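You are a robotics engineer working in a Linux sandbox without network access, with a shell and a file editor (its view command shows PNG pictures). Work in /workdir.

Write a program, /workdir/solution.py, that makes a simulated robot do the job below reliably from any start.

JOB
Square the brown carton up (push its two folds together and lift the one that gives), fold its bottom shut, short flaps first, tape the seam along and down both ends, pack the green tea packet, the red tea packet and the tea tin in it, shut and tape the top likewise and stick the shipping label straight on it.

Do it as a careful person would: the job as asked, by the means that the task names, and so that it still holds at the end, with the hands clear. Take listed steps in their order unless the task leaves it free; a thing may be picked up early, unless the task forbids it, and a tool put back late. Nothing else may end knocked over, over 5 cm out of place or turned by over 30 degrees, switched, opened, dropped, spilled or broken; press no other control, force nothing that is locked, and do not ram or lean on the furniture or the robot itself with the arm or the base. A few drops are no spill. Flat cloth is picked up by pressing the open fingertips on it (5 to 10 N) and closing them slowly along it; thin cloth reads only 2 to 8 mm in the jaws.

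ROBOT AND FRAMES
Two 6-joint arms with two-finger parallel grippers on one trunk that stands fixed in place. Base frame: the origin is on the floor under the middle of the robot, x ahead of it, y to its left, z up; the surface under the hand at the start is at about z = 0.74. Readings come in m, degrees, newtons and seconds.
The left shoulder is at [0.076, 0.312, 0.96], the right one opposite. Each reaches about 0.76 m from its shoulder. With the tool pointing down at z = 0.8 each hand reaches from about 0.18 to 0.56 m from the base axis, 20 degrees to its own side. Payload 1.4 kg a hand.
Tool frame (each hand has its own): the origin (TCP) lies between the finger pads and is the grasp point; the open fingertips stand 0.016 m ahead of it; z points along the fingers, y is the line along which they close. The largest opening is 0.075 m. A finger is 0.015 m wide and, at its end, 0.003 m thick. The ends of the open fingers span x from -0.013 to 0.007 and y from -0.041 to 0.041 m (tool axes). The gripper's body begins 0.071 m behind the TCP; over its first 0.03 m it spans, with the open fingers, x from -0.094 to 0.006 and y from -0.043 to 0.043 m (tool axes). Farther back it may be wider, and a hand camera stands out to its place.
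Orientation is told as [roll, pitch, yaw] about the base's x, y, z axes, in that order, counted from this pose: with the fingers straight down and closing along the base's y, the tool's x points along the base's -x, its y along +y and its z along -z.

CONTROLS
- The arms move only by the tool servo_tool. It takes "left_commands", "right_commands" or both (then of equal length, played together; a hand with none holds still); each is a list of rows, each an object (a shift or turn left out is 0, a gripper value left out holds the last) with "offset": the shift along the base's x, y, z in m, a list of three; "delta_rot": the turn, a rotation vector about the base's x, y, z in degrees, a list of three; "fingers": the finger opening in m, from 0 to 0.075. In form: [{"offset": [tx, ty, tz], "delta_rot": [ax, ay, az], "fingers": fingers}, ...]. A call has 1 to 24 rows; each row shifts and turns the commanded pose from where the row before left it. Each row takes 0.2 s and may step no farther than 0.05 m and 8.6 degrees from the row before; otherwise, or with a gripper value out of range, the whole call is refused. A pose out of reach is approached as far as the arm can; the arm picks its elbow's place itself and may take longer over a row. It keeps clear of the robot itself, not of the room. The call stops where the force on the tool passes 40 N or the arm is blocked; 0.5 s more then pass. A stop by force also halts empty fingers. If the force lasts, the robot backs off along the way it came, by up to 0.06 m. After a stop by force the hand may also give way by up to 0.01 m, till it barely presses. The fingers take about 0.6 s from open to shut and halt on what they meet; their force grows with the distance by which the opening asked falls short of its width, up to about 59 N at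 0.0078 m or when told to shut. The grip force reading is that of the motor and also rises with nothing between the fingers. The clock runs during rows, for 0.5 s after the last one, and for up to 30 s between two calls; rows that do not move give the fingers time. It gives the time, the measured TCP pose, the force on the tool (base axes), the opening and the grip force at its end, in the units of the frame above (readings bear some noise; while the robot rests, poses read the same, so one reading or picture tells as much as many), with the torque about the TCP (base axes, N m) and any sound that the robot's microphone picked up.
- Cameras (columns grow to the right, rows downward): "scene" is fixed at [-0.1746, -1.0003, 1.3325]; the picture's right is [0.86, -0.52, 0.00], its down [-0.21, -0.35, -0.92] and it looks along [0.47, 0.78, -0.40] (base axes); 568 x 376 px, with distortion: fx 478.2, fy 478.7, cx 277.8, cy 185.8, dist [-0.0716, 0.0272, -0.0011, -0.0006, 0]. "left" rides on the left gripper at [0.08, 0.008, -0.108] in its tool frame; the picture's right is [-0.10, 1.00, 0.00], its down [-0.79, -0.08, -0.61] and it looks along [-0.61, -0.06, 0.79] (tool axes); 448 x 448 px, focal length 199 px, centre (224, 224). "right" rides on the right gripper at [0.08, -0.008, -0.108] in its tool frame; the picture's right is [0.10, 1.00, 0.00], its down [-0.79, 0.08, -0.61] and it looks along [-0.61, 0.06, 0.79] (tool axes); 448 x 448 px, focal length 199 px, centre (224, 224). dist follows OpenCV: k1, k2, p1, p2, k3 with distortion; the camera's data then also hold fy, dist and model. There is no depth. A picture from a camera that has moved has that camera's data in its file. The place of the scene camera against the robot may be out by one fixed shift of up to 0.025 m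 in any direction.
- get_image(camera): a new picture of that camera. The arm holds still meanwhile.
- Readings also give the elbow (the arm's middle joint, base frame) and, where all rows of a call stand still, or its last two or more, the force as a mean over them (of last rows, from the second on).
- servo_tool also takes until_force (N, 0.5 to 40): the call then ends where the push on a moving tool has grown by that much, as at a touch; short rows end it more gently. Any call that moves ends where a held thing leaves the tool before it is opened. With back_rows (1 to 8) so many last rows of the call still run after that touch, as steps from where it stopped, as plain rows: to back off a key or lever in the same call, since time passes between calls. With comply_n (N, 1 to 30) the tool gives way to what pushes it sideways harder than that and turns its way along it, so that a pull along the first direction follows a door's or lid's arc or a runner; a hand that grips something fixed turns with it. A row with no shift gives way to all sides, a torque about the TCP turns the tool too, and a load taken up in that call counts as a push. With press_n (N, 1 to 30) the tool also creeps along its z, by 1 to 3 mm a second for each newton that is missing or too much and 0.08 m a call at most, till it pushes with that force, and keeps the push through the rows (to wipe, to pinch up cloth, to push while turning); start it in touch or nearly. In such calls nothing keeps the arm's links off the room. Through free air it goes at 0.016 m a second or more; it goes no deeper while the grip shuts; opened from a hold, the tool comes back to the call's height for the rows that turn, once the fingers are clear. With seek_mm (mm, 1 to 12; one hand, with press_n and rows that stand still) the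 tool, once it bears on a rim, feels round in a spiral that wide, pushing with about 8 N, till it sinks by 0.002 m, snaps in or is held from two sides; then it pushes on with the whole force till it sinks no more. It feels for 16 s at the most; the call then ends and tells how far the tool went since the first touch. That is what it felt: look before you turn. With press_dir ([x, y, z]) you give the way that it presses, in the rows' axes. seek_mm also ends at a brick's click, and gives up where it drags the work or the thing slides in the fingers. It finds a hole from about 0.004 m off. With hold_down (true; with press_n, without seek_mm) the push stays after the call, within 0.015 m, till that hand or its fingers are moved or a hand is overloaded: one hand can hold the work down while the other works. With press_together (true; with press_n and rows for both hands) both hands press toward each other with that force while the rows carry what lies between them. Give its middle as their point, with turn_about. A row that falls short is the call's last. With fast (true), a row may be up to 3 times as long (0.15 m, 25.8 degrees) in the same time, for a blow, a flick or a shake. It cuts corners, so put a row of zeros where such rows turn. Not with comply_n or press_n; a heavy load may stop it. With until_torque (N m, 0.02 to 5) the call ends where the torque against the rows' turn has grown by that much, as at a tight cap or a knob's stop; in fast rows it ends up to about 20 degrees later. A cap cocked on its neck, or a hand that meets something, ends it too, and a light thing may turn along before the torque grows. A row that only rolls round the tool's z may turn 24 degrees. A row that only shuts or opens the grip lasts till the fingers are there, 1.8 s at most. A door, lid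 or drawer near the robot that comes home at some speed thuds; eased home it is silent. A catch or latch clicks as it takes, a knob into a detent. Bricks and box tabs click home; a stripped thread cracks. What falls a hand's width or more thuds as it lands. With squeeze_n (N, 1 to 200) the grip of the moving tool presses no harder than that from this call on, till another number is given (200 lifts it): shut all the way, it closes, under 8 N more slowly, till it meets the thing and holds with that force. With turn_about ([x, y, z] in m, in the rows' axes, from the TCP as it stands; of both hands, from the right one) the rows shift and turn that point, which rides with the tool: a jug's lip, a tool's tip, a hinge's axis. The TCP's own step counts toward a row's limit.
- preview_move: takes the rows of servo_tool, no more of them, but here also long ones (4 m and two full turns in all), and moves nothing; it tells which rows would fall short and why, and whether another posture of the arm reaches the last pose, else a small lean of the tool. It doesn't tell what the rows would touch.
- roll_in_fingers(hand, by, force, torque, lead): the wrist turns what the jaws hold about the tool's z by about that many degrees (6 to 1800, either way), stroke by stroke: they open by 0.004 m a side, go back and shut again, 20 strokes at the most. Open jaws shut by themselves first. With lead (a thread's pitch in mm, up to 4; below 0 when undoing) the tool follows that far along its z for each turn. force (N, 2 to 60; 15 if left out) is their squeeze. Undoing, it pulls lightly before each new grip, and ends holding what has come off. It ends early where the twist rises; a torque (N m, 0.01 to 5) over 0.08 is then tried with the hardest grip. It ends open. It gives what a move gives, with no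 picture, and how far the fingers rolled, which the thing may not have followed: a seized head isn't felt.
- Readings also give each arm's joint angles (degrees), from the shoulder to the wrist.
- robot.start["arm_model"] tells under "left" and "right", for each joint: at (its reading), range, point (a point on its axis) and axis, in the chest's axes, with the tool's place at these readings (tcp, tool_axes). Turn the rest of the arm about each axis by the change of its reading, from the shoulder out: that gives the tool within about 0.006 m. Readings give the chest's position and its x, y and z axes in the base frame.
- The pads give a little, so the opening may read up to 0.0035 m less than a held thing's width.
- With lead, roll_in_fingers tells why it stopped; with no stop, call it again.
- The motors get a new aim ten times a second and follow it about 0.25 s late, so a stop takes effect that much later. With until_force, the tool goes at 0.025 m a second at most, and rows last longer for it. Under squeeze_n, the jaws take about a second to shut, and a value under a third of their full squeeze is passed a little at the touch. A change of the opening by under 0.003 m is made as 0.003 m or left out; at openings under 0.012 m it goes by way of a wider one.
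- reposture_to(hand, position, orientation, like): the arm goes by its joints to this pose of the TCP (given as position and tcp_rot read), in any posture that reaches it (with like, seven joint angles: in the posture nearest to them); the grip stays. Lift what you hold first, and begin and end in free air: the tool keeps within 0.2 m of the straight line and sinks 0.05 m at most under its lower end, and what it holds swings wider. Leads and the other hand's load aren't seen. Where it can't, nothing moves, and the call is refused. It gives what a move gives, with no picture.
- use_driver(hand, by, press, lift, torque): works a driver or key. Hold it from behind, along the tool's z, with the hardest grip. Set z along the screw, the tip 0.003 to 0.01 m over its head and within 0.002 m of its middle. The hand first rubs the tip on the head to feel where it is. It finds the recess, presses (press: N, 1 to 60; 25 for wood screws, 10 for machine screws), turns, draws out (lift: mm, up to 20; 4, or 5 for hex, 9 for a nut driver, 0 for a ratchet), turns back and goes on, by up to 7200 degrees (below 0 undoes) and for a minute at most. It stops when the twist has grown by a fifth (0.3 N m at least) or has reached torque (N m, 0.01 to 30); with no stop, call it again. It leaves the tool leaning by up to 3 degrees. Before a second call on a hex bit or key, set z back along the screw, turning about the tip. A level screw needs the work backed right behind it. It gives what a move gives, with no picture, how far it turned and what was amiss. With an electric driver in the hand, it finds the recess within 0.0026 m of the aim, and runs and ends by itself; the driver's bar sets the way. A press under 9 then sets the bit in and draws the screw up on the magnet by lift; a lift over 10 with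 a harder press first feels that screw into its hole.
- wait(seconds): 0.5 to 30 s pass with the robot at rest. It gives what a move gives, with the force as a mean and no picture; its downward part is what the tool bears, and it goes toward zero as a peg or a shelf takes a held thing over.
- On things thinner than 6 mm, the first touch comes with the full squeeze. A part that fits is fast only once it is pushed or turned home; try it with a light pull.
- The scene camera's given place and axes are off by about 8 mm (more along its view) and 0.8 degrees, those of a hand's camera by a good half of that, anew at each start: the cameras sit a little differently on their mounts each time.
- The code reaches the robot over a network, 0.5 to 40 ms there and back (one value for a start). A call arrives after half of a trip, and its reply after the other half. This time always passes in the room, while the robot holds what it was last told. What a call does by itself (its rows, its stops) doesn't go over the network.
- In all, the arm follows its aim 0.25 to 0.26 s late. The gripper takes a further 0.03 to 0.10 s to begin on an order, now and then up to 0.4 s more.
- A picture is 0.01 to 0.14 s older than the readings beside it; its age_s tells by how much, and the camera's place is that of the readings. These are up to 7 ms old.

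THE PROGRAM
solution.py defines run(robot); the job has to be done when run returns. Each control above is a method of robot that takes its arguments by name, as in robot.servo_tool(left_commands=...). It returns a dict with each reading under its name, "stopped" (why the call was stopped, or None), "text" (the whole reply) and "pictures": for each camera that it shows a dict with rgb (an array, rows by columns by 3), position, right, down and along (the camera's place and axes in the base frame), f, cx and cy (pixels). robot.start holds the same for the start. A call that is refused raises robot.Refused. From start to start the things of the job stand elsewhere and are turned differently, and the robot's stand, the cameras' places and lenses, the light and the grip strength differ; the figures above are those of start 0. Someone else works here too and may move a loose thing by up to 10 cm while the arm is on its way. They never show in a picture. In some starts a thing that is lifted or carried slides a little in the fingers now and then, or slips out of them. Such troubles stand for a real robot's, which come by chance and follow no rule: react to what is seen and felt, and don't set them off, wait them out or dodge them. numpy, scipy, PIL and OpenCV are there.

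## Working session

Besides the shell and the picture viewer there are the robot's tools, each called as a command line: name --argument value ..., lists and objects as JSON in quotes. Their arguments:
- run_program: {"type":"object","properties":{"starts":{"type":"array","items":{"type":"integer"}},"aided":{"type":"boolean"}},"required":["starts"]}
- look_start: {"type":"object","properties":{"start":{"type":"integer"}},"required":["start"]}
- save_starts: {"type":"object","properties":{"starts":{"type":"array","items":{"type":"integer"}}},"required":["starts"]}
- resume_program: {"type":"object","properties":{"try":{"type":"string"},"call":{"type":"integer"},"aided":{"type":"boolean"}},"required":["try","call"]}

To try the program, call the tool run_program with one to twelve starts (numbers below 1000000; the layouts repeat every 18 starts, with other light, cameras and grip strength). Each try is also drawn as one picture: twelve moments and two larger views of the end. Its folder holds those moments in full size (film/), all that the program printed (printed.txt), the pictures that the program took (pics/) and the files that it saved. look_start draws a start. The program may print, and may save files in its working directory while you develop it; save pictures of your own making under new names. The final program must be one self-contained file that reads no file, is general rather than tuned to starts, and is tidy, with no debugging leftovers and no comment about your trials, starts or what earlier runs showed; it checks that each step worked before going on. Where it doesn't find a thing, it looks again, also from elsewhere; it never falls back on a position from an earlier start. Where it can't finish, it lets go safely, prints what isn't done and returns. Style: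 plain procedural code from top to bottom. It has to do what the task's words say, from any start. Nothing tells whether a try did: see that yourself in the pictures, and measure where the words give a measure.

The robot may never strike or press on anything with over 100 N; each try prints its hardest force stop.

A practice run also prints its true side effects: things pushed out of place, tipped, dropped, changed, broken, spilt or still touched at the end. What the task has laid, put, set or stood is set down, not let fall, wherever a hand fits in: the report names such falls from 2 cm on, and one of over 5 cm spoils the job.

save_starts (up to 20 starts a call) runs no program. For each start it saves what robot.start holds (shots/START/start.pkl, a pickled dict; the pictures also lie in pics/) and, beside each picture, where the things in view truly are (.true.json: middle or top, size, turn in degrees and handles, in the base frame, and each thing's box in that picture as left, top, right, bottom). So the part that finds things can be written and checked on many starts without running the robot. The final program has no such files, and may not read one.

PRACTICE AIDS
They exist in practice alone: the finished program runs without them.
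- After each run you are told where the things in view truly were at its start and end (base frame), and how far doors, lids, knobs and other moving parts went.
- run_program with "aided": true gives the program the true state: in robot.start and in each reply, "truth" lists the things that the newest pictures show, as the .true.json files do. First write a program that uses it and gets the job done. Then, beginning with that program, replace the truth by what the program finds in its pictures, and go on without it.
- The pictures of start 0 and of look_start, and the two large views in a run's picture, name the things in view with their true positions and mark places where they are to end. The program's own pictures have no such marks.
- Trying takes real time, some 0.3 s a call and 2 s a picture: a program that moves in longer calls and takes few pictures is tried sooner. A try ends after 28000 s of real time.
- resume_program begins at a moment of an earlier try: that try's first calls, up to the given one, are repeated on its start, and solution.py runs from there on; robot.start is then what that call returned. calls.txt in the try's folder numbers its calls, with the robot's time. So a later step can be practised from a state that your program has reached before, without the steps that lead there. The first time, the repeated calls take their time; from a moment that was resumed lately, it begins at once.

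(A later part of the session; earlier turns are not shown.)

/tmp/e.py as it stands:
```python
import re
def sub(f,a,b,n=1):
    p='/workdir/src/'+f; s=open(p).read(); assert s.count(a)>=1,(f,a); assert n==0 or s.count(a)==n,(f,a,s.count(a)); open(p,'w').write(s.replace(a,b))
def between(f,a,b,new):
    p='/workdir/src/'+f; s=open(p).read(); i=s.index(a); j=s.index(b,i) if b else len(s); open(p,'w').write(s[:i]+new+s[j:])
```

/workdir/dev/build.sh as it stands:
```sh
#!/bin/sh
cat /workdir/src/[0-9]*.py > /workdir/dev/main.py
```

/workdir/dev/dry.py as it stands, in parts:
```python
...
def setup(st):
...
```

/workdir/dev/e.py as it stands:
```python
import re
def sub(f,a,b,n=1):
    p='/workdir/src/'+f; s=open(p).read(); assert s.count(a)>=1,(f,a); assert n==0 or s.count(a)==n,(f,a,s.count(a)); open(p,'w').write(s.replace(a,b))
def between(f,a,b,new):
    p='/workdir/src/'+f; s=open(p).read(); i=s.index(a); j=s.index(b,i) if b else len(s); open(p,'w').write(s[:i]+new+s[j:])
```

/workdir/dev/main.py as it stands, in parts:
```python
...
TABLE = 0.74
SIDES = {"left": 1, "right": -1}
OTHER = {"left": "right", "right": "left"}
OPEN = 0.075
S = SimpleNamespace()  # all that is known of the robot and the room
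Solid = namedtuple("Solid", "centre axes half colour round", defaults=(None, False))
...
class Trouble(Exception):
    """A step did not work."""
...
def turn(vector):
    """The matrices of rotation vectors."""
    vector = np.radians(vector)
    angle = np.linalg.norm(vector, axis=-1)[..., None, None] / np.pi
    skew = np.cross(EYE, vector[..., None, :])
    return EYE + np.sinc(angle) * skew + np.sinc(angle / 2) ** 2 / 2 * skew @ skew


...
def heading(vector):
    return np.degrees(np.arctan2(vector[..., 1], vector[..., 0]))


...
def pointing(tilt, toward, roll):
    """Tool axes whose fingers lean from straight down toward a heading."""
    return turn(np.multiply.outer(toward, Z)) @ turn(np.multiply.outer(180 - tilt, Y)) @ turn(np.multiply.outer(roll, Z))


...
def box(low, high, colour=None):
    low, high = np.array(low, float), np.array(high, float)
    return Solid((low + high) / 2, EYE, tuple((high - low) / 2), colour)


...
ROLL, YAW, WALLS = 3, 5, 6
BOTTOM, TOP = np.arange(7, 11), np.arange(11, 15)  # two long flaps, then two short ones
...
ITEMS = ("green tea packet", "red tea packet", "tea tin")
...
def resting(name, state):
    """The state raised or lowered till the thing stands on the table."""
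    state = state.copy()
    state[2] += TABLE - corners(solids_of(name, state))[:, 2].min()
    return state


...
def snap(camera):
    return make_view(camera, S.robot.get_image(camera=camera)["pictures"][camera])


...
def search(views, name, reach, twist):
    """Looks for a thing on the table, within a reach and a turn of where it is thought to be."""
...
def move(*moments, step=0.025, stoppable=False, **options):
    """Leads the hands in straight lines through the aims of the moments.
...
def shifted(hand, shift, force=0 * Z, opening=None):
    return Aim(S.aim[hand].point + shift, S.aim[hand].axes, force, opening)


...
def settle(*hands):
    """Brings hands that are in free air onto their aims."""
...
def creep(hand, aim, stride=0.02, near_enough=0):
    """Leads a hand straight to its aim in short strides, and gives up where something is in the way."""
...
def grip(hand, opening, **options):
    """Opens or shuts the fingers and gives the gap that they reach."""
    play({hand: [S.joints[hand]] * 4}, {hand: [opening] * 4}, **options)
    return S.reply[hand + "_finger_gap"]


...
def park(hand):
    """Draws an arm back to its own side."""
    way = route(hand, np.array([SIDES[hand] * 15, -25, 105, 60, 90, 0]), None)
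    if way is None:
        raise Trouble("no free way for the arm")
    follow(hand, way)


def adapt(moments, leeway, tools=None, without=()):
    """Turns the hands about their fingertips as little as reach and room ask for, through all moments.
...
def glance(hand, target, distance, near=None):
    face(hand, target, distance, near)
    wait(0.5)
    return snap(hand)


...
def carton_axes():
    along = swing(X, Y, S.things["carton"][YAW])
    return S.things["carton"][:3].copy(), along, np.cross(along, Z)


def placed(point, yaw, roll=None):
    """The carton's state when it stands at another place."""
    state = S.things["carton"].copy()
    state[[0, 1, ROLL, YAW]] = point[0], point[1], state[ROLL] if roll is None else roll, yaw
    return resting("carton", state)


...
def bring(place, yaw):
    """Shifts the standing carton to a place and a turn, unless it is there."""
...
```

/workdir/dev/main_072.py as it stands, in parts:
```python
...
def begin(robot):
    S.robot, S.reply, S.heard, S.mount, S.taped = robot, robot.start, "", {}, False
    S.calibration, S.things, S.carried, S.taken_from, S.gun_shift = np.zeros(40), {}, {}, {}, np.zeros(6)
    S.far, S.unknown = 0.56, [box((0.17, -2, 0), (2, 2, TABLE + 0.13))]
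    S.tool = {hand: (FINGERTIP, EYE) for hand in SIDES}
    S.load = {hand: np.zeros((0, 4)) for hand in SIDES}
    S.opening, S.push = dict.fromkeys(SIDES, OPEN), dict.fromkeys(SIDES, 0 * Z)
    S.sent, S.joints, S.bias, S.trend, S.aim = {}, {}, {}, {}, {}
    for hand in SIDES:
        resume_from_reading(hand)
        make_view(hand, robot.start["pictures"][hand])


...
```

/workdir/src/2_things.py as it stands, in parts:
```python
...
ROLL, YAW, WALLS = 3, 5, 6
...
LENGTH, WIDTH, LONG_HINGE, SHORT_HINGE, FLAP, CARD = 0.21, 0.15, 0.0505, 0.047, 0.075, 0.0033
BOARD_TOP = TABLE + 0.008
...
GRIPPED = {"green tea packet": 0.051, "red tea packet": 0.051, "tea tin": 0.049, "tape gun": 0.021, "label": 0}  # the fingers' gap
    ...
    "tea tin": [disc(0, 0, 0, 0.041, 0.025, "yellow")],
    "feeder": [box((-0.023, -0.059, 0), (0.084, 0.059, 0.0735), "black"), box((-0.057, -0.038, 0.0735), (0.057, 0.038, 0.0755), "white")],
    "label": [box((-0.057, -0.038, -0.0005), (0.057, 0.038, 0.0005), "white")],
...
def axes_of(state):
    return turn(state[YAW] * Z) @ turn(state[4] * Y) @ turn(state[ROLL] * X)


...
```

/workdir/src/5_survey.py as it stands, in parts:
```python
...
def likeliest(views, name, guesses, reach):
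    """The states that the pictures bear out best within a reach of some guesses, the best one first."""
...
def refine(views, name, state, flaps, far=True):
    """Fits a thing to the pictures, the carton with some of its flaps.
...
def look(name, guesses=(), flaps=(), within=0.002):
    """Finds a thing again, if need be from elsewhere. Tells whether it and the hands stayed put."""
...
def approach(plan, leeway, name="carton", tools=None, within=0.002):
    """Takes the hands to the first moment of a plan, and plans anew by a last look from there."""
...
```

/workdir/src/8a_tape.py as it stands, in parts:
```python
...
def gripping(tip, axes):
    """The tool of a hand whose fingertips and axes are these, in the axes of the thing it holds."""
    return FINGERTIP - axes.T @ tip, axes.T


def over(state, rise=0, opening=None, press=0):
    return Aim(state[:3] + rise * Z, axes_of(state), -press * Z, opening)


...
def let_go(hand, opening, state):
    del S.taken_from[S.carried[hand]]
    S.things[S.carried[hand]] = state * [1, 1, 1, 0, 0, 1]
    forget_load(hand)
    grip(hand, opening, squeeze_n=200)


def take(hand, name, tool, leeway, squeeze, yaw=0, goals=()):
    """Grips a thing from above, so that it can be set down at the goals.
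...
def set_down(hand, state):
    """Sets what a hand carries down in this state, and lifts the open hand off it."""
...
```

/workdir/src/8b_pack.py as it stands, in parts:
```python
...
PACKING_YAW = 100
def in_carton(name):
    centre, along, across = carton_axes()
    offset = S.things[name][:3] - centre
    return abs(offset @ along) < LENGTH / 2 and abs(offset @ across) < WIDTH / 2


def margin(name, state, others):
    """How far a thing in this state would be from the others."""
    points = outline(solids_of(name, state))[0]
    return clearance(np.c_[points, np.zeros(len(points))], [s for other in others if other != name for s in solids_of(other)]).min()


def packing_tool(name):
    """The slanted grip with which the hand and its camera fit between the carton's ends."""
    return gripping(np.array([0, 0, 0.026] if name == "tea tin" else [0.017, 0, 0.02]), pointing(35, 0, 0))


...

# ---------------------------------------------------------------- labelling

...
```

```bash
cd /workdir && sed -n 1,110p src/8a_tape.py; sed -n 155,228p src/3_vision.py
```

```text
# ---------------------------------------------------------------- taking and setting down

def gripping(tip, axes):
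    """The tool of a hand whose fingertips and axes are these, in the axes of the thing it holds."""
    return FINGERTIP - axes.T @ tip, axes.T


def over(state, rise=0, opening=None, press=0):
    return Aim(state[:3] + rise * Z, axes_of(state), -press * Z, opening)


def hold(hand, name, squeeze, sag=0):
    """Shuts the fingers on a thing, whose axes are the hand's working axes."""
    grip(hand, 0, squeeze_n=squeeze)
    gap = grip(hand, 0)
    if not -0.005 - 0.012 * ("packet" in name) < gap - GRIPPED[name] < 0.005:  # a packet may lie on its side
        grip(hand, GRIPPED[name] + 0.022, squeeze_n=200)
        raise Trouble(f"the fingers missed the {name}")
    point, frame = S.tool[hand]
    rims = outline(SHAPES[name])[0][::5]
    rims[:, 2] -= sag * (rims[:, 0] - rims[:, 0].min())
    S.carried[hand], S.load[hand] = name, np.c_[point + rims @ frame.T, np.full(len(rims), 0.004)]
    S.opening[hand] = gap
    S.taken_from.setdefault(name, S.things[name].copy())


def let_go(hand, opening, state):
    del S.taken_from[S.carried[hand]]
    S.things[S.carried[hand]] = state * [1, 1, 1, 0, 0, 1]
    forget_load(hand)
    grip(hand, opening, squeeze_n=200)


def take(hand, name, tool, leeway, squeeze, yaw=0, goals=()):
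    """Grips a thing from above, so that it can be set down at the goals.

    With a yaw it takes a thing that looks the same when turned by that much."""
    def plan():
        state, opening = S.things[name] + yaw * np.eye(6)[YAW], min(GRIPPED[name] + 0.035, 0.07)
        return ([{hand: over(state, rise, opening)} for rise in (0.1, 0.04, 0)]
                + [{hand: over(goal, rise)} for goal in goals for rise in (0.07, 0)])

    _, near, down, *_ = approach(plan, {hand: leeway}, name, {hand: tool})
    move(near)
    settle(hand)
    creep(hand, down[hand])
    hold(hand, name, squeeze)


def set_down(hand, state):
    """Sets what a hand carries down in this state, and lifts the open hand off it."""
    name = S.carried[hand]
    board = "gun board" if name == "tape gun" else "tea board"
    _, near, down = approach(lambda: [{hand: over(state, rise)} for rise in (0.09, 0.03, 0)], {hand: []}, board, within=0.01)
    move(near, step=0.012)
    settle(hand)
    creep(hand, down[hand]._replace(force=-2.5 * Z), 0.016, 0.018)
    let_go(hand, min(GRIPPED[name] + 0.035, 0.068), state)
    move({hand: shifted(hand, 0.09 * Z)})


# ---------------------------------------------------------------- taping

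HANDLE = np.array([-0.185, 0.036, -0.0205])
TO_SHIFT = gripping(HANDLE, pointing(25, 0, 0))
TO_TAPE = gripping(HANDLE, pointing(22, 0, 180))
TAPING_YAW = 122


def gun_change(angle, pull):
    """The change of the tape gun's state when it is turned about its middle and pulled toward the arm."""
    state = S.things["tape gun"]
    middle = axes_of(state) @ [-0.12, 0.048, 0]
    return np.r_[middle - turn(angle * Z) @ middle + pull * unit((FEET["right"] - state[:3] - middle) * [1, 1, 0]), 0, 0, angle]


def shift_gun(change):
    take("right", "tape gun", TO_SHIFT, [8 * Y], 200, goals=[S.things["tape gun"] + change])
    start = S.things["tape gun"].copy()
    move(*[dict(right=over(start + share * change, 0.012)) for share in (0, 0.25, 0.5, 0.75, 1)], step=0.008)
    move(dict(right=over(start + change, press=2)), step=0.005)
    S.gun_shift += start + change - S.taken_from["tape gun"]
    let_go("right", 0.056, start + change)
    move(dict(right=shifted("right", 0.07 * Z)))


def fetch_gun():
    """Takes the tape gun. Where the wrist can't turn far enough for that, it shifts the gun first."""
    def cost(angle, pull):
        moments = [dict(right=over(S.things["tape gun"] + gun_change(angle, pull), rise, 0.056)) for rise in (0, 0.1)]
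        tools = [TO_TAPE, TO_SHIFT] if angle or pull else [TO_TAPE]
        return max(adapt(moments, {"right": []}, {"right": tool}, ["tape gun"])[0] for tool in tools) + angle / 20 + 30 * pull

    for _ in range(3):
        look("tape gun", within=0.008)
        best = min(((angle, pull) for angle in range(0, 75, 5) for pull in (0, 0.03, 0.06, 0.09)), key=lambda choice: cost(*choice))
        if cost(0, 0) < cost(*best) + 6:
            take("right", "tape gun", TO_TAPE, [2 * Y], 200)
            move(dict(right=shifted("right", 0.1 * Z)), step=0.012)
            return
        shift_gun(gun_change(*best))
    raise Trouble("the tape gun can't be taken")


def lay_gun_as_it_was():
    if np.abs(S.gun_shift).max() > 0.01:
        shift_gun(-S.gun_shift)
        look("tape gun")


def in_sight(view, points, solids):
    sight = pixel(view.free, project(view, points))
    sight[sight] = ~hidden(view.eye, points[sight], solids + ROBOT_BODY)
    return sight


# ---------------------------------------------------------------- finding things

def features(view, solids, blockers, most=120):
    """The edge points that a picture should show, and points inside the solids by colour."""
    points, directions = outline(solids)
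    shown = np.flatnonzero(~hidden(view.eye, points, solids + blockers))
    shown = shown[::len(shown) // most + 1]
    patches = {}
    for s in solids:
        if s.colour:
            inner = s.centre + (rim(s.half, s.round)[:, :3] * 0.75) @ s.axes.T
            patches[s.colour] = np.vstack([patches.get(s.colour, inner[:0]), inner[~hidden(view.eye, inner, blockers + [b for b in solids if b.colour != s.colour])]])
    return points[shown], directions[shown], {colour: p[::len(p) * 3 // most + 1] for colour, p in patches.items() if len(p)}


def evidence(view, feature, pivot, moves, blur):
    """How well a picture bears each move (shift and turn about a pivot) of the features out."""
    points, directions, patches = feature
    turns = np.swapaxes(turn(moves[:, 3:]), 1, 2).astype(np.float32)
    shifts = (pivot + moves[:, None, :3]).astype(np.float32)
    places, normal = normals(view, (points - pivot) @ turns + shifts, directions @ turns)
    direction = np.round(heading(normal) / 22.5 - 4).astype(int) % 8
    score = ((pixel(edge_map(view, blur), places, direction) / 255 - 0.25) * pixel(view.free, places)).sum(1) / max(len(points), 40)
    for colour, inner in patches.items():
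        places = project(view, (inner - pivot) @ turns + shifts)
        score += ((pixel(colour_map(view, colour), places) - 0.45) * pixel(view.free, places)).sum(1) / max(len(inner), 15) / len(patches)
    return score


def anneal(score, moves, fine):
    """The best move: tries the given ones, then ever closer round the best of them."""
    random = np.random.default_rng(0)
    for blur, scale, keep in ((8, 4, 24), (6, 2, 12), (4, 1, 6), (2, 0.5, 3), (2, 0, 1)):
        scores = np.concatenate([score(part, blur) for part in np.array_split(moves, len(moves) // 500 + 1)])
        best = moves[np.argsort(-scores)[:keep]]
        moves = np.vstack([best, np.repeat(best, 12 + 120 // keep, 0) + scale * fine * random.normal(size=(keep * (12 + 120 // keep), 6))])
    return best[0], scores.max()


def search(views, name, reach, twist):
    """Looks for a thing on the table, within a reach and a turn of where it is thought to be."""
    state = S.things[name]
    blockers = all_solids([name]) + ROBOT_BODY if np.max(reach) < 0.05 else []
    shown = [(view, features(view, solids_of(name), blockers)) for view in views]
    moves = np.random.default_rng(0).uniform(-1, 1, (int(300 + 12000 * np.max(reach)), 6)) * np.r_[reach * np.ones(2), 0, 0, 0, twist]
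    moves[0] = 0
    move, score = anneal(lambda moves, blur: sum(evidence(view, feature, state[:3], moves, blur) for view, feature in shown),
                         moves, np.array([0.0025, 0.0025, 0, 0, 0, min(twist / 4, 2)]))
    state[:6] += move
    return score


def align(view, slack=0):
    """Turns and shifts a picture's camera till the known things fit; they may be off by `slack`."""
    view.error = np.zeros(6)
    place_camera(view)
    slopes = camera_slopes(view)
    spread = slopes @ np.linalg.inv(S.information) @ slopes.T + np.diag(PICTURE_DOUBT ** 2 + [slack ** 2, slack ** 2, 0, 0, 0, 0])
    shown = [features(view, solids_of(name), all_solids([name]), 70) for name in S.things]
    moves = np.random.default_rng(0).multivariate_normal(np.zeros(6), spread, 1500)
    view.error = -anneal(lambda moves, blur: sum(evidence(view, feature, view.eye, moves, blur) for feature in shown),
                         moves, np.minimum(np.sqrt(np.diag(spread)) / 4, [0.0015] * 3 + [0.3] * 3))[0]
    place_camera(view)
    mask_robot(view)


PICTURE_DOUBT = np.array([0.0012] * 3 + [0.22] * 3)
```

```bash
cd /workdir && cat dev/wrapper.py; cat dev/spy.py; ls runs | tail -40 | tr '\n' ' '
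```

```text
import sys; sys.path.insert(0,'/workdir/dev')
import spy
def run(robot): spy.go(robot)
"""dev wrapper: logs calls and truth"""
import sys,pickle,time,json,glob,os,traceback,numpy as np; sys.path.insert(0,'/workdir/dev')
import main as M
from main import *
np.set_printoptions(precision=4,suppress=True,linewidth=220)
def body_points(th):
    t=np.radians(th); d=0.15*np.array([-np.cos(t),np.sin(t),0]); A=np.array([.105,0,0]); B=-A; U=np.array([0,0,1.])
    mids=dict(front=0*A,right=B+d/2,back=d,left=A+d/2); out={}
    nrm=dict(front=-Y,back=Y,right=np.array([-np.sin(t),-np.cos(t),0]),left=np.array([np.sin(t),np.cos(t),0]))
    for k,m in mids.items():
        out[(k+' wall' if k!='front' else 'brown carton','centre')]=m+0.0017*nrm[k]
        hz=0.0505 if k in('front','back') else 0.047
        out[(k+' top flap','pivot')]=m+0.0017*nrm[k]+hz*U; out[(k+' bottom flap','pivot')]=m+0.0017*nrm[k]-hz*U
    out[('right wall','pivot')]=B; out[('back wall','pivot')]=B+d; out[('left wall','pivot')]=A+d
    return out
def true_carton(T):
    try:
        th=T['left wall']['now'] if 'left wall' in T else T['right wall']['now'] if 'right wall' in T else 180-T['back wall']['now']
        B=body_points(th); ks=[k for k in B if k[0] in T]
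        P=np.array([B[k] for k in ks]); Q=np.array([T[k[0]][k[1]] for k in ks])
        R=Rotation.align_vectors(Q-Q.mean(0),P-P.mean(0))[0].as_matrix(); o=Q.mean(0)-R@P.mean(0)
        c=o+R@(B[('back wall','centre')]-[0,0.0017,0])/2
        fl=[T.get(f'{w} {e} flap',{}).get('now',np.nan) for e in ('bottom','top') for w in ('front','back','left','right')]
        return np.r_[c,Rotation.from_matrix(R).as_euler('xyz',degrees=True),th,fl]
    except Exception as e: return None
def fmt(s):
    if s is None: return '?'
    o='(%.0f %.0f %.0f) r%.0f p%.0f y%.1f'%(*(np.array(s[:3])*1000),s[3]%360 if s[3]%360<350 else s[3]%360-360,s[4],s[5])
    if len(s)>6: o+=' w%.1f ['%s[6]+' '.join('%.0f'%x for x in s[7:11])+'|'+' '.join('%.0f'%x for x in s[11:])+']'
    return o
NAMES={'tape gun':'red tape gun','label':'shipping label','feeder':'shipping label'}
class Spy:
    def __init__(s,robot):
        s.r=robot; s.start=robot.start; s.Refused=robot.Refused; s.truth={}; s.packets=[]; s.all={}; s.n=0; s.t=robot.start.get('t',0)
        s.f=open('notes.txt','w',buffering=1); s.g=open('log.txt','w',buffering=1); s.take(robot.start)
    def take(s,r):
        if r.get('truth'):
            s.truth={t['name'].replace('brown carton ',''):t for t in r['truth']}; s.all.update(s.truth); s.packets=[t for t in r['truth'] if t['name']=='tea packet']
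        if 't' in r: s.t=r['t']
        return r
    def note(s,*a): print(f'[{s.n} {s.t:.0f}s]',*a,file=s.f); print(f'[{s.n} {s.t:.0f}s] ##',*a,file=s.g)
    def true(s,name):
        if name=='carton': return fmt(true_carton(s.truth))
        t=s.truth.get(NAMES.get(name,name))
        if 'packet' in name and s.packets: t=min(s.packets,key=lambda t:np.linalg.norm(np.array(t['centre'])-S.things[name][:3]))
        if not t: return '?'
        return '(%.0f %.0f %.0f) y%s t%s'%(*(np.array(t['centre'])*1000),t.get('yaw'),t.get('tilt'))+(' h%s'%(np.array(t['handles'][0])*1000).round() if t.get('handles') else '')
    def __getattr__(s,k):
        def call(**kw):
            r=s.take(getattr(s.r,k)(**kw)); s.n+=1
            if r.get('stopped') and 'until_force' not in kw: s.note('  STOP',r['stopped'][:110])
            if 'out of reach' in r.get('text',''): s.note('  SHORT',[l for l in r['text'].split('\n') if 'out of reach' in l][0].replace('out of reach, approached as far as the arm can','')[:130])
            if r.get('heard'): s.note('  HEARD',str(r['heard'])[:80])
            try:
                if k!='get_image':
                    old=S.reply; S.reply=r; fr=[f.name for f in traceback.extract_stack() if f.filename.endswith('main.py')]
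                    o=[]
                    for h in SIDES:
                        if h+'_commands' in kw:
                            p,R=where(h); o.append('%s e=%s/%.0f F=%s g%.0f'%(h[0],((p-S.aim[h].point)*1000).round().astype(int),np.linalg.norm(turn_between(R,S.aim[h].axes)),np.round(r[h+'_contact_force']).astype(int),r[h+'_finger_gap']*1000))
                    S.reply=old
                    print(f'[{s.n} {s.t:.0f}s]','/'.join(x for x in fr if x not in ('do','play','send','run'))[-34:],*o,s.true('carton'),*[s.true(n) for n in S.carried.values()],file=s.g)
                else: print(f'[{s.n}] pic',kw['camera'],file=s.g)
            except Exception as e: print('log?',repr(e),file=s.g)
            return r
        return call
    def save(s,k):
        D={a:b for a,b in vars(S).items() if a not in('robot','reply','views')}
        pickle.dump(dict(S=D,k=k,n=s.n,all=s.all,p=np.r_[S.reply['left_position'],S.reply['right_position']]),open(f'state_{s.t:.1f}_{s.n}_{k}.pkl','wb'))
def wrap_fn(name,after):
    f=getattr(M,name)
    def g(*a,**k):
        t=time.process_time(); r=f(*a,**k); after(r,time.process_time()-t,*a,**k); return r
    setattr(M,name,g)
def slim(v): return SimpleNamespace(**{k:x for k,x in vars(v).items() if k not in('shade','maps','free','lens')},lens={k:x for k,x in v.lens.items() if k!='rgb'})
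def instrument(spy):
    f=M.measure
    def keep(views,*a,**k):
        pickle.dump(dict(S={a:b for a,b in vars(S).items() if a not in('robot','reply','views')},views=[slim(v) for v in views],a=a,k=k,truth=spy.truth),open(f'look_{spy.n}.pkl','wb'))
        return f(views,*a,**k)
    M.measure=keep
    wrap_fn('measure',lambda r,dt,views,name,*a,**k: spy.note('  look',name,'%.1f'%(r*1000),''.join(v.camera[0] for v in views),'%.2f'%S.found if hasattr(S,'found') else '',fmt(S.things[name]),'TRUE',spy.true(name),'cpu%.0f'%dt))
    wrap_fn('adapt',lambda r,dt,*a,**k: spy.note('  adapt %.1f'%r[0],'cpu%.0f'%dt) if r[0]>6 and 'turn_hands' in [f.name for f in traceback.extract_stack()] else None)
    wrap_fn('taped_share',lambda r,dt,*a: spy.note('  taped %.2f'%r))
    wrap_fn('measure_grip',lambda r,dt,views,hand: spy.note('  grip',S.carried[hand],(S.tool[hand][0]*1000).round(),fmt(S.things[S.carried[hand]]),'TRUE',spy.true(S.carried[hand])))
    wrap_fn('fit',lambda r,dt,views,doubts,*a,**k: setattr(S,'found',min(r[0][n] for n in doubts if doubts[n][0]>0.005)) if any(d[0]>0.005 for d in doubts.values()) else None)
def instrument2(spy):
    f=M.trim
    def trim2(hands,*a,**k):
        fr=[x.name for x in traceback.extract_stack()]
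        if 'creep' in fr and 'pack' in fr and 'take' not in fr and lag('right')>0.008:
            spy.note('  LAG',(joints_for('right',*S.aim['right'][:2])[0]-read_joints('right')).round(1),'q',read_joints('right').round(),'T',S.reply['right_wrist_torque'],'F',S.reply['right_contact_force'])
            spy.get_image(camera='scene'); spy.get_image(camera='right')
        return f(hands,*a,**k)
    M.trim=trim2
    wrap_fn('wait',lambda r,dt,s: spy.note('  swung',spy.true('carton')) if 'carry' in [x.name for x in traceback.extract_stack()][-4:] else None)
    wrap_fn('let_go',lambda r,dt,hand,op,state: spy.note('  let go at',fmt(state[:6])))
def go(robot,first=None,last=99):
    spy=Spy(robot); k0=0
    if spy.t>0:
        p=np.r_[robot.start['left_position'],robot.start['right_position']]; best=(9,None,None)
        for f in sorted(glob.glob('/workdir/runs/*/state_*.pkl')):
            if abs(float(os.path.basename(f).split('_')[1])-spy.t)<3:
                D=pickle.load(open(f,'rb')); e=np.abs(D['p']-p).max()
                if e<=best[0]: best=(e,f,D)
        assert best[0]<0.004,best[:2]
        D=best[2]; vars(S).update(D['S']); S.robot,S.reply=spy,robot.start; vars(S).setdefault('taken_from',{}); vars(S).setdefault('taped',False); vars(S).setdefault('slots',[]); k0=D['k']; spy.n=D['n']; spy.all={**D['all'],**spy.all}; spy.note('resumed',best[1])
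    else: begin(spy)
    instrument(spy); instrument2(spy)
    M.print=lambda *a:(spy.note('PRINT',*a),print(*a))
    for k,(name,step) in enumerate(STEPS):
        if k<(k0 if first is None else first) or k>last: continue
        spy.note('=== step',k,name)
        try: ok=do(name,step)
        except Exception: spy.note(traceback.format_exc()); raise
        if not ok: spy.note('FAILED'); break
        S.reply=spy.wait(seconds=0.5); spy.save(k+1)
    spy.get_image(camera='scene'); spy.note('end',spy.true('carton'))
076_start87 076_start88 076_start89 077_start0 078_start0 078_start1 078_start10 078_start11 078_start2 078_start3 078_start4 078_start5 078_start6 078_start7 078_start8 078_start9 079_start100 079_start101 079_start103 079_start90 079_start91 079_start93 079_start94 079_start95 079_start96 079_start97 079_start98 079_start99 080_start108 080_start109 080_start110 080_start112 080_start114 080_start117 080_start119 080_start120 080_start122 080_start123 080_start124 080_start125 
```

```bash
cd /workdir && grep -n "S.attempt\|S.slots\|\"tea tin\"\|GRIPPED" src/*.py | cut -c1-190; cat dev/d2.py | head -70; grep -n "def clearance" -A14 src/1_base.py; grep -n "def pointing" -A6 src/1_base.py; grep -n "^SIDES\|^OTHER\|^FEET" src/1_base.py
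```

```text
src/2_things.py:10:ITEMS = ("green tea packet", "red tea packet", "tea tin")
src/2_things.py:11:GRIPPED = {"green tea packet": 0.051, "red tea packet": 0.051, "tea tin": 0.049, "tape gun": 0.021, "label": 0}  # the fingers' gap
src/2_things.py:21:    "tea tin": [disc(0, 0, 0, 0.041, 0.025, "yellow")],
src/5_survey.py:4:    S.robot, S.reply, S.heard, S.mount, S.taped, S.slots = robot, robot.start, "", {}, False, []
src/5_survey.py:38:    doubt[[0, 1, YAW]] = place, place, twist * (name != "tea tin")
src/5_survey.py:49:    search(views, name, np.array([0.3, 0.55]), {"carton": 45, "tea tin": 0, "tape gun": 180, "feeder": 180}.get(name, 90))
src/5_survey.py:117:    search(views, name, 0.13, 45 * (name != "tea tin"))
src/5_survey.py:118:    far_score, far_state = search(views, name, 0.01, 4 * (name != "tea tin")), S.things[name]
src/5_survey.py:120:    if search(views, name, 0.015, 5 * (name != "tea tin")) < far_score - 0.15:
src/5_survey.py:129:        tried.append((search(views, name, np.array(reach), 15 * (name != "tea tin")), S.things[name]))
src/5_survey.py:226:        turn_hands(moments, leeway, tools, [name] if name in GRIPPED else [])
src/6_square.py:189:    if S.attempt:
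src/7_fold.py:167:    if S.attempt:
src/7_fold.py:218:    if S.attempt:
src/8a_tape.py:16:    if not -0.005 - 0.012 * ("packet" in name) < gap - GRIPPED[name] < 0.005:  # a packet may lie on its side
src/8a_tape.py:17:        grip(hand, GRIPPED[name] + 0.022, squeeze_n=200)
src/8a_tape.py:39:        state, opening = S.things[name] + yaw * np.eye(6)[YAW], min(GRIPPED[name] + 0.035, 0.07)
src/8a_tape.py:58:    let_go(hand, min(GRIPPED[name] + 0.035, 0.068), state)
src/8a_tape.py:249:    if S.attempt:
src/8b_pack.py:20:    return gripping(np.array([0, 0, 0.026] if name == "tea tin" else [0.017, 0, 0.02]), pointing(35, 0, 0))
src/8b_pack.py:26:               for yaw in range(0, 360, 20 if name == "tea tin" else 180))
src/8b_pack.py:34:             for y in (0.01, 0.03, 0.045, 0.06, 0.08) for yaw in ((0,) if name == "tea tin" else (-25, -10))]
src/8b_pack.py:52:    place = centre + end * (0.069 if name == "tea tin" else 0.0535) * along + side * across - (SHORT_HINGE - CARD / 2) * Z
src/8b_pack.py:69:    free = [(end, far) for end in (-1, 1) for far in (True, False) if (end, far) not in S.slots]
src/8b_pack.py:70:    end, far = sorted(free, key=lambda place: adapt(lowering(name, *place), {"right": []})[0] - 60 * place[1])[S.attempt // 2]
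src/8b_pack.py:76:    let_go("right", GRIPPED[name] + 0.008, slot(name, end, far))
src/8b_pack.py:77:    S.slots.append((end, far))
src/8b_pack.py:183:    if not S.carried and (not S.attempt or label_on_feeder()):
src/9_run.py:22:    for S.attempt in range(3):
import sys; sys.path.insert(0,'/workdir/dev')
from dry import *
import os
A,B=map(int,os.environ.get('K','1,99').split(','))
def f():
    if A>2: S.things['carton'][WALLS]=90; S.things['carton']=placed(S.spot if A<8 else S.packing_spot,90 if A<8 else 100,90 if A==3 else 180 if A<8 else 360)
    if A>4: S.things['carton'][BOTTOM[2:]]=88
    if A>5: S.things['carton'][BOTTOM[:2]]=53 if A==6 else 90
    if A==7: S.things['carton'][YAW]=122
    if A>10:
        for n in ITEMS: S.things[n][:2]=S.spot[:2]
    if A>11: S.things['carton'][TOP[2:]]=88
    if A>12: S.things['carton'][TOP[:2]]=53 if A==13 else 90
    if A>13: S.things["carton"][YAW]=122; S.things["carton"][:2]=S.taping_spot[:2]
    if os.environ.get('RETRY'): S.things['carton'][BOTTOM[:2]]=53,35
    S.things['carton']=resting('carton',S.things['carton'])
    for k,(n,s) in enumerate(STEPS):
        if A<=k<=B: OUT.append('#%d'%k); s()
for st in map(int,sys.argv[1:]): dry(st,f)
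90:def clearance(balls, solids):
91-    """How far each ball (x, y, z, radius) is from the nearest solid."""
92-    least = np.full(balls.shape[:-1], 1.0)
93-    for s in solids:
94-        beyond = np.abs((balls[..., :3] - s.centre) @ s.axes) - s.half
95-        if s.round:
96-            beyond[..., 0] = np.linalg.norm(beyond[..., :2] + s.half[0], axis=-1) - s.half[0]
97-            beyond[..., 1] = -1
98-        least = np.minimum(least, np.linalg.norm(np.maximum(beyond, 0), axis=-1) + np.minimum(beyond.max(-1), 0))
99-    return least - balls[..., 3]
100-
101-
102-def ball_gap(first, second):
103-    apart = np.linalg.norm(first[..., :, None, :3] - second[..., None, :, :3], axis=-1)
104-    return (apart - first[..., :, None, 3] - second[..., None, :, 3]).min((-1, -2), initial=1)
70:def pointing(tilt, toward, roll):
71-    """Tool axes whose fingers lean from straight down toward a heading."""
72-    return turn(np.multiply.outer(toward, Z)) @ turn(np.multiply.outer(180 - tilt, Y)) @ turn(np.multiply.outer(roll, Z))
73-
74-
75-def leaning(along, sideways, ahead, twist):
76-    """Tool axes that point down and close along a direction, then lean toward it, lean ahead and twist."""
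20:SIDES = {"left": 1, "right": -1}
21:OTHER = {"left": "right", "right": "left"}
109:FEET = {"left": np.array([0.06, 0.3, 0.96]), "right": np.array([0.06, -0.3, 0.96])}
```

```bash
cd /workdir && cp -r src src_080 && python - <<'E'
import sys; sys.path.insert(0,'/workdir/dev')
from e import *
sub('2_things.py','''GRIPPED = {"green tea packet": 0.051, "red tea packet": 0.051, "tea tin": 0.049, "tape gun": 0.021, "label": 0}  # the fingers' gap
''','''GRIPPED = {"green tea packet": 0.051, "red tea packet": 0.051, "tea tin": 0.049, "tape gun": 0.021, "label": 0,  # the fingers' gap
           "tipped green tea packet": 0.039, "tipped red tea packet": 0.039, "tipped tea tin": 0.04}
''')
sub('2_things.py','''    "feeder": [box(''','''    "tipped green tea packet": [box((-0.0475, -0.02, 0), (0.0475, 0.02, 0.052), "green")],
    "tipped red tea packet": [box((-0.0475, -0.02, 0), (0.0475, 0.02, 0.052), "red")],
    "tipped tea tin": [Solid(0.025 * Z, turn(90 * X), (0.025, 0.025, 0.0205), "yellow", True)],
    "feeder": [box(''')
sub('8a_tape.py','''    if not -0.005 - 0.012 * ("packet" in name) < gap - GRIPPED[name] < 0.005:  # a packet may lie on its side
        grip(hand, GRIPPED[name] + 0.022, squeeze_n=200)
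''','''    if not (0.034 < gap < 0.056 if "packet" in name else abs(gap - GRIPPED[name]) < 0.005):
        grip(hand, min(max(gap, GRIPPED[name]) + 0.022, OPEN), squeeze_n=200)
''')
sub('8a_tape.py','''def take(hand, name, tool, leeway, squeeze, yaw=0, goals=()):
    """Grips a thing from above, so that it can be set down at the goals.
''','''def take(hand, name, tool, leeway, squeeze, yaw=0, goals=(), aside=np.zeros(6)):
    """Grips a thing from above, or from above a place aside of it, so that it can be set down at the goals.
''')
sub('8a_tape.py','''        return ([{hand: over(state, rise, opening)} for rise in (0.1, 0.04, 0)]''','''        return ([{hand: over(state + aside * (rise > 0), rise, opening)} for rise in (0.1, 0.04, 0)]''')
between('8b_pack.py','def packing_tool(name):','# ---------------------------------------------------------------- labelling','''def find_again(name):
    """Looks round for a tea thing that may have fallen or tipped over. Gives its name as it now lies."""
    item, last, views = name.removeprefix("tipped "), S.things[name].copy(), []
    for target in (last[:3], S.things["carton"][:3]):
        for hand in SIDES:
            park(OTHER[hand])
            views.append(glance(hand, target, 0.33))
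        views.append(snap("scene"))
        del S.things[name]
        fits = {}
        for name in (item, "tipped " + item):
            guesses = []
            for view in views[-3:]:
                S.things[name] = np.r_[target[:2], BOARD_TOP, 0, 0, 0]
                search([view], name, 0.22, 90 * (name != "tea tin"))
                guesses += [S.things[name] + yaw * np.eye(6)[YAW] for yaw in range(0, 180, 180 if name == "tea tin" else 30)]
            S.things[name] = state = likeliest(views, name, guesses, (0.02, 0.02))[0]
            if margin(name, state, ["tea board"]) > 0.002 and not in_carton(name):
                state[2] = TABLE
            fits[name] = refine(views, name, state, (), False)
            del S.things[name]
        name = max(fits, key=lambda name: fits[name][0])
        found, unsure, S.things[name] = fits[name]
        if found > 0.35 and unsure < 0.008:
            return name
    S.things[name] = last
    raise Trouble(f"the {item} was not found")


def packing_tool(name):
    """The slanted grip with which the hand and its camera fit between the carton's ends."""
    return gripping(np.array([0, 0, 0.026] if "tin" in name else [0.017, 0, 0.02]), pointing(35, 0, 0))


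def clear_of_label(name, state):
    """The shift that takes a thing out from under the label's free end, if it lies there."""
    under = margin(name, state + 0.04 * np.eye(6)[2], ["feeder"]) < 0.012
    return np.r_[-0.05 * under * axes_of(S.things["feeder"])[:, 0], 0, 0, 0]


def best_turn(hand, name, state, tool):
    """The cost of taking a thing in this state, and by which of its turns that look alike."""
    def cost(state):
        moments = [{hand: over(state, 0, 0.07)}, {hand: over(state + clear_of_label(name, state), 0.1)}]
        return adapt(moments, {hand: []}, {hand: tool}, [name])[0]

    return min((cost(state + yaw * np.eye(6)[YAW]), yaw) for yaw in range(0, 360, 20 if name == "tea tin" else 180))


def pick_up(hand, name, tool, leeway, goals=()):
    aside = clear_of_label(name, S.things[name])
    take(hand, name, tool, leeway, 20, best_turn(hand, name, S.things[name], tool)[1], goals, aside)
    move(*[{hand: shifted(hand, aside[:3] + rise * Z)} for rise in (0.04, 0.08)], step=0.012)


def set_within_reach(name):
    """The left hand sets a thing down beside the carton, where the right one can take it."""
    tools = [gripping(np.array([0, 0, 0.011 + tilt / 5500 + 0.008 * ("tipped" in name)]), pointing(tilt, 0, 0)) for tilt in (28, 40, 48, 16, 4)]
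    tool = S.tool["left"] if S.carried else min(tools, key=lambda tool: max(best_turn("left", name, S.things[name], tool)[0], 4))
    spots = [np.r_[x, S.left_end - y, TABLE, 0, 0, yaw] for x in np.arange(S.near + 0.035, S.far - 0.08, 0.02)
             for y in (0.01, 0.03, 0.045, 0.06, 0.08) for yaw in ((0,) if name == "tea tin" else (-25, -10))]
    spots = [spot for spot in spots if margin(name, spot, S.things) > 0.007]
    if not spots:
        raise Trouble(f"there is no room for the {name}")
    spot = min(spots, key=lambda spot: best_turn("left", name, spot, tool)[0] + best_turn("right", name, spot, packing_tool(name))[0]
               - 50 * min(margin(name, spot, S.things), 0.03))
    spot[YAW] += best_turn("left", name, spot, tool)[1]
    if not S.carried:
        pick_up("left", name, tool, [12 * Y], [spot])
    set_down("left", spot)
    park("left")


def slot(name, end, far):
    """The state of a thing in one end of the carton: at its far side, leaning off that, or upright before that place."""
    centre, along, across = carton_axes()
    side, lean = (0.042, 19) if far else (-0.02, 0)
    place = centre + end * (0.069 if "tin" in name else 0.0535) * along + side * across - (SHORT_HINGE - CARD / 2) * Z
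    return np.r_[place, -end * lean, 0, heading(end * along)]


def lowering(name, end, far):
    state = slot(name, end, far)
    above, inside, down = (over(state, rise) for rise in (0.205, 0.11, 0.002 + 0.00045 * abs(state[ROLL])))
    return [dict(right=aim) for aim in (above._replace(axes=turn(-10 * Y) @ above.axes), inside, down)]


def put_in(name):
    """Takes a thing and sets it down in a free slot, first in those at the far side."""
    if "right" not in S.carried:
        if S.carried or best_turn("right", name, S.things[name], packing_tool(name))[0] > 12:
            set_within_reach(name)
        pick_up("right", name, packing_tool(name), [])
        S.blocked = 0
    else:
        S.blocked += 1
    slots = sorted(S.slots, key=lambda place: adapt(lowering(name, *place), {"right": []})[0] - 60 * place[1])
    end, far = slots[S.blocked // 2]
    above, inside, down = approach(lambda: lowering(name, end, far), {"right": []})
    move(above)
    settle("right")
    creep("right", inside["right"])
    creep("right", down["right"], 0.015, 0.012)
    let_go("right", S.opening["right"] + 0.008, slot(name, end, far))
    S.bias["right"] *= 0.5
    move(inside, above, step=0.015)


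def pack(item):
    name = item if item in S.things else "tipped " + item
    if not S.carried:
        bring(S.packing_spot, PACKING_YAW)
        if S.attempt:
            name = find_again(name)
        else:
            look(name, within=0.008)
    if S.carried or not in_carton(name):
        put_in(name)
        look(name, within=0.005)
    if not in_carton(name):
        raise Trouble(f"the {item} is not in the carton")
    S.slots.remove(min(S.slots, key=lambda place: np.linalg.norm(slot(name, *place)[:2] - S.things[name][:2])))
    del S.things[name]


''')
sub('5_survey.py','''    S.robot, S.reply, S.heard, S.mount, S.taped, S.slots = robot, robot.start, "", {}, False, []
''','''    S.robot, S.reply, S.heard, S.mount, S.taped = robot, robot.start, "", {}, False
    S.slots = [(end, far) for end in (-1, 1) for far in (True, False)]  # the free places in the carton
''')
E
sh dev/build.sh; python --version; sed -n 1,60p dev/dry.py | cut -c1-220
```

```text
Python 3.13.15
"""dry run: dry.py first last layouts..."""
import sys,time,copy,traceback; sys.path.insert(0,'/workdir/dev')
from fake import *
L=pickle.load(open('/workdir/dev/layouts_old.pkl','rb'))
OUT=[]; VERB=[0]
def setup(st):
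    vars(S).clear(); r=Fake(st); begin(r); D=copy.deepcopy(L[st])
    for k in('things','calibration','information'): setattr(S,k,D[k])
    g=S.things['tape gun']; g[:3]+=axes_of(g)@[0.228,-0.036,0]; g[2]=GUN_HEIGHT; lay_out(); S.attempt=0
    for h in SIDES:
        q=np.array([SIDES[h]*15,-25,105,60,90,0.]); r.P[h]=list(arm(h,q,NOMINAL)[1:])
    S.reply=r.rep()
    for h in SIDES: resume_from_reading(h)
    return r
def who(): return '/'.join(f.name for f in traceback.extract_stack() if f.filename.endswith('main.py') and f.name not in('play','move','approach','follow','travel','do','turn_hands'))
def look2(name,guesses=(),flaps=(),within=0):
    S.views=[]
    if len(guesses)==1: S.things[name]=guesses[0].copy()
    return True
M.look=look2
_hold=M.hold
def hold2(hand,name,*a):
    S.robot.w[hand]=GRIPPED[name]; return _hold(hand,name,*a)
M.hold=hold2
M.loaded=lambda h,j,f:j
_adapt=M.adapt
def adapt2(*a,**k):
    r=_adapt(*a,**k)
    if who().split('/')[-1]!='adapt' and (r[0]>3 or VERB[0]): OUT.append('%s:c%.0f'%(who().split('/')[-1],r[0]))
    return r
M.adapt=adapt2
_play=M.play
def play2(paths,openings,**o):
    for h,p in paths.items():
        p=np.array(p); b=arm_balls(h,p); sp=np.minimum(p-LOWEST,HIGHEST-p).min()
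        n=HAND_BALLS
        gap=clearance(np.concatenate([b[:,TIP_BALLS:n],b[:,-LINK_BALLS:]],1),room(['carton'])).min()
        ob=arm_balls(OTHER[h],np.array(paths.get(OTHER[h],[read_joints(OTHER[h])])))
        g2=arms_gap(b,ob).min()
        if (sp<1 or gap<0.001 or g2<0.001) and not (OUT and OUT[-1].startswith('%s:%s['%(who().split('/')[-1],h[0]))): OUT.append('%s:%s[sp%.0f room%.0f arm%.0f]'%(who().split('/')[-1],h[0],sp,gap*1000,g2*1000))
    return _play(paths,openings,**o)
M.play=play2
_sw=M.set_within_reach
def sw2(name):
    _sw(name); OUT.append('RELAY%s'%(S.things[name][[0,1,5]]*[1000,1000,1]).round())
M.set_within_reach=sw2
def dry(st,fn):
    r=setup(st); OUT.clear(); t=time.time()
    try: fn()
    except Trouble as e: OUT.append('TROUBLE %s @%s'%(e,'/'.join(f'{f.name}:{f.lineno}' for f in traceback.extract_tb(e.__traceback__)[1:])))
    print(st,'spot',(S.spot[:2]*1000).round(),'%.0fs sim %.0fs'%(time.time()-t,r.t),' '.join(OUT),flush=True)
def explain(moments,tools):
    out=[]
    for k,m in enumerate(moments):
        cs=solids_of('carton',m.get('carton')); balls={}
        for h in SIDES:
            if h in m and h in tools:
                p,f=tools[h]; ax=m[h].axes@f.T; j,sp=solve(h,m[h].point-ax@p,ax)
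                op=[mm[h].opening for mm in moments[:k+1] if h in mm and mm[h].opening is not None]
                b=balls[h]=arm_balls(h,j,op[-1] if op else None); n=HAND_BALLS; o=[]
```

```bash
cd /workdir && python - <<'E'
import sys; sys.path.insert(0,'/workdir/dev')
from e import *
sub('8b_pack.py','''        S.blocked = 0
    else:
        S.blocked += 1
    slots = sorted(S.slots, key=lambda place: adapt(lowering(name, *place), {"right": []})[0] - 60 * place[1])
    end, far = slots[S.blocked // 2]
''','''    end, far = sorted(S.slots, key=lambda place: adapt(lowering(name, *place), {"right": []})[0] - 60 * place[1])[S.attempt // 2]
''')
E
sh dev/build.sh
cat > dev/cov.py <<'E'
import sys; sys.path.insert(0,'/workdir/dev')
from dry import *
import dry as D
M.adapt=D._adapt
rng=np.random.default_rng(1)
for st in map(int,sys.argv[1:]):
    setup(st); S.things['carton'][WALLS]=90; S.things['carton']=placed(S.packing_spot,100,360); S.things['carton'][BOTTOM]=90; S.things['carton']=resting('carton',S.things['carton'])
    base={n:S.things[n].copy() for n in ITEMS}; res=[]
    for trial in range(30):
        k=trial%3; item=ITEMS[k]
        for n in list(S.things):
            if 'tea ' in n and n!='tea board': del S.things[n]
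        for n in ITEMS[k+1:]: S.things[n]=base[n].copy()
        name=('tipped ' if (k==2 or rng.random()<.4) else '')+item
        while True:
            s=base[item]+np.r_[rng.normal(size=2)*0.05,0,0,0,rng.uniform(-90,90) if k==2 else rng.normal()*35]
            if margin(name,s+[0,0,0.004,0,0,0],S.things)>0.002: break
        S.things[name]=s
        r=M.best_turn('right',name,s,packing_tool(name))[0]
        tools = [gripping(np.array([0, 0, 0.011 + tilt / 5500+0.008*('tipped' in name)]), pointing(tilt, 0, 0)) for tilt in (28, 40, 48, 16, 4)]
        l=min(M.best_turn('left',name,s,t)[0] for t in tools); r2=min(M.best_turn('right',name,s,t)[0] for t in tools)
        res.append((r,l,r2))
        if min(r,l)>20: print('  ',st,name,(s[:2]*1000).round(),round(s[5]),'R%.0f L%.0f R2 %.0f'%(r,l,r2))
    res=np.array(res); print(st,'right',(res[:,0]<12).mean().round(2),'either',(res[:,:2].min(1)<20).mean().round(2),'with right relay',(res.min(1)<20).mean().round(2),flush=True)
E
(python dev/cov.py 0 4 6 > /tmp/c1.txt 2>&1 & python dev/cov.py 9 11 12 > /tmp/c2.txt 2>&1; wait); cat /tmp/c1.txt /tmp/c2.txt | cut -c1-120
```

```text
   0 green tea packet [364. 288.] 0 R5131 L37 R2 2948
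   0 tipped green tea packet [405. 373.] -36 R25560 L73 R2 25313
0 right 0.43 either 0.93 with right relay 0.93
   4 red tea packet [ 553. -123.] 1 R26 L166 R2 21
   4 green tea packet [452. 124.] -38 R2024 L125 R2 2045
   4 green tea packet [504. 141.] 10 R880 L125 R2 125
   4 red tea packet [ 635. -155.] -22 R124 L1628 R2 1
4 right 0.67 either 0.87 with right relay 0.9
   6 red tea packet [ 293. -141.] -7 R128 L26 R2 26
   6 tipped green tea packet [309. 163.] 2 R108 L84 R2 84
   6 green tea packet [325. 151.] 26 R93 L43 R2 43
6 right 0.63 either 0.9 with right relay 0.9
   9 green tea packet [646. -27.] 2 R931 L213 R2 16
   9 tipped tea tin [614.  -4.] -43 R3141 L59 R2 2626
   9 tipped red tea packet [584.  97.] 63 R1511 L1295 R2 46
   9 green tea packet [582. -49.] -41 R693 L164 R2 432
   9 tipped tea tin [658.  80.] 52 R3245 L3314 R2 706
   9 tipped green tea packet [653. -70.] 22 R427 L3832 R2 0
   9 red tea packet [685. 115.] -52 R25293 L252 R2 25294
   9 tipped tea tin [612.  38.] 26 R319 L33 R2 3
   9 green tea packet [561. -35.] -25 R74 L164 R2 129
   9 tipped tea tin [666.  48.] 31 R2223 L1275 R2 209
   9 green tea packet [542. -51.] -24 R62 L115 R2 11
   9 tipped red tea packet [684. 150.] -31 R21644 L65 R2 17096
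   9 tipped tea tin [628.  57.] 34 R984 L427 R2 0
   9 tipped green tea packet [629. -50.] -17 R700 L44 R2 44
   9 tipped tea tin [671.  29.] 56 R2760 L8843 R2 591
   9 tipped green tea packet [636. -89.] -61 R3501 L687 R2 3620
   9 tipped tea tin [629.  -1.] 30 R207 L1188 R2 0
   9 tipped red tea packet [614.  98.] 10 R2870 L103 R2 502
   9 tipped tea tin [608.  49.] 47 R461 L1375 R2 0
9 right 0.1 either 0.37 with right relay 0.6
   11 green tea packet [507. 292.] -35 R24786 L125 R2 24434
11 right 0.63 either 0.97 with right relay 0.97
   12 tipped green tea packet [298. 217.] 3 R301 L85 R2 322
   12 green tea packet [315. 205.] 28 R35 L26 R2 26
12 right 0.6 either 0.93 with right relay 0.93
```

```bash
cd /workdir && cat dev/ov.py | head -30; grep -n "look green\|look red\|look tea" runs/079_start100/notes.txt | cut -c1-170 | head -20
```

```text
"""ov.py run:look[,run:look..] [refit]: overlay of the fitted things on the pictures of looks"""
import pickle,sys,cv2,numpy as np
sys.path.insert(0,'/workdir/dev')
from main import *
import spy
def load(run,n):
    D=pickle.load(open(f'/workdir/runs/{run}/look_{n}.pkl','rb')); vars(S).update(D['S'])
    for v in D['views']:
        shade=np.log(cv2.GaussianBlur(v.rgb.astype(np.float32),(0,0),0.7)+12); g=shade.mean(2,keepdims=True); v.shade=0.7*g+2*(shade-g); v.maps={}; mask_robot(v)
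    return D
def draw(v,sc=1.25):
    im=cv2.resize(v.rgb[:,:,::-1],None,fx=sc,fy=sc,interpolation=cv2.INTER_CUBIC); sol=all_solids()
    for name in S.things:
        p=outline(solids_of(name))[0]
        for x,y in (project(v,p[in_sight(v,p,sol)])+0.5)*sc: cv2.circle(im,(int(x),int(y)),1,(255,0,0) if name=='carton' else (255,0,255),-1)
    return im
def sheet(ims,cols=3,size=(520,340)):
    ims=[cv2.resize(i,size,interpolation=cv2.INTER_AREA) for i in ims]
    while len(ims)%cols: ims.append(ims[0]*0)
    cv2.imwrite('/workdir/pics/a.png',np.vstack([np.hstack(ims[k:k+cols]) for k in range(0,len(ims),cols)]))
if __name__=='__main__':
    ims=[]
    for a in sys.argv[1].split(','):
        D=load(*a.split(':')); r=measure(D['views'],*D['a']); print(a,r,spy.fmt(S.things[D['a'][0]]),'TRUE',spy.fmt(spy.true_carton(D['truth'])))
        ims+=[draw(v) for v in D['views'][:3]]
    sheet(ims)
62:[452 712s]   look green tea packet 2.0 sr 0.47 (326 209 747) r0 p0 y-4.3 TRUE (332 191 768) y-93.0 t0 cpu1
63:[457 719s]   look green tea packet 0.6 slr 0.71 (327 190 747) r0 p0 y-4.7 TRUE (332 191 768) y-93.0 t0 cpu1
64:[462 722s]   look green tea packet 0.5 slr 0.73 (326 190 747) r0 p0 y-4.3 TRUE (332 191 768) y-93.0 t0 cpu1
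65:[476 738s]   look tea board 0.8 slr 0.67 (419 101 738) r0 p0 y-4.3 TRUE ? cpu1
67:[488 759s]   look green tea packet 0.6 sr 0.68 (320 -77 738) r0 p0 y-25.3 TRUE (331 -75 760) y-114.0 t0 cpu1
70:[524 800s]   look green tea packet 9.8 sr 0.41 (460 -334 747) r0 p0 y-77.7 TRUE (472 -313 767) y-170.0 t0 cpu1
71:[527 803s]   look green tea packet 0.7 srr 0.55 (458 -317 746) r0 p0 y-81.0 TRUE (472 -313 767) y-170.0 t0 cpu1
74:[533 807s]   look red tea packet 1.0 s 0.65 (312 29 748) r0 p0 y-5.1 TRUE (323 30 768) y-93.0 t0 cpu0
75:[537 815s]   look red tea packet 0.5 sl 0.69 (313 29 747) r0 p0 y-4.5 TRUE (323 30 768) y-93.0 t0 cpu1
76:[551 831s]   look tea board 1.0 sl 0.63 (414 101 739) r0 p0 y-3.9 TRUE ? cpu1
78:[564 850s]   look red tea packet 0.7 sr 0.55 (320 -77 739) r0 p0 y-24.5 TRUE (332 -75 760) y-114.0 t0 cpu1
81:[598 892s]   look red tea packet 0.8 sr 0.64 (441 -194 748) r0 p0 y98.8 TRUE (458 -215 767) y10.0 t0 cpu1
84:[605 897s]   look tea tin 1.4 sr 0.32 (321 114 748) r0 p0 y4.7 TRUE (328 110 768) y-93.0 t0 cpu1
85:[609 903s]   look tea tin 0.9 sr 0.67 (320 109 746) r0 p0 y4.7 TRUE (328 110 768) y-93.0 t0 cpu1
88:[624 923s]   look tea tin 0.8 sr 0.58 (317 42 745) r0 p0 y4.7 TRUE (326 43 768) y-91.0 t0 cpu1
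89:[628 926s]   look tea tin 1.0 sr 0.67 (317 43 745) r0 p0 y4.7 TRUE (326 43 768) y-91.0 t0 cpu1
92:[663 968s]   look tea tin 1.3 sr 0.44 (401 -341 746) r0 p0 y-82.9 TRUE (418 -336 768) y142.0 t0 cpu1
```

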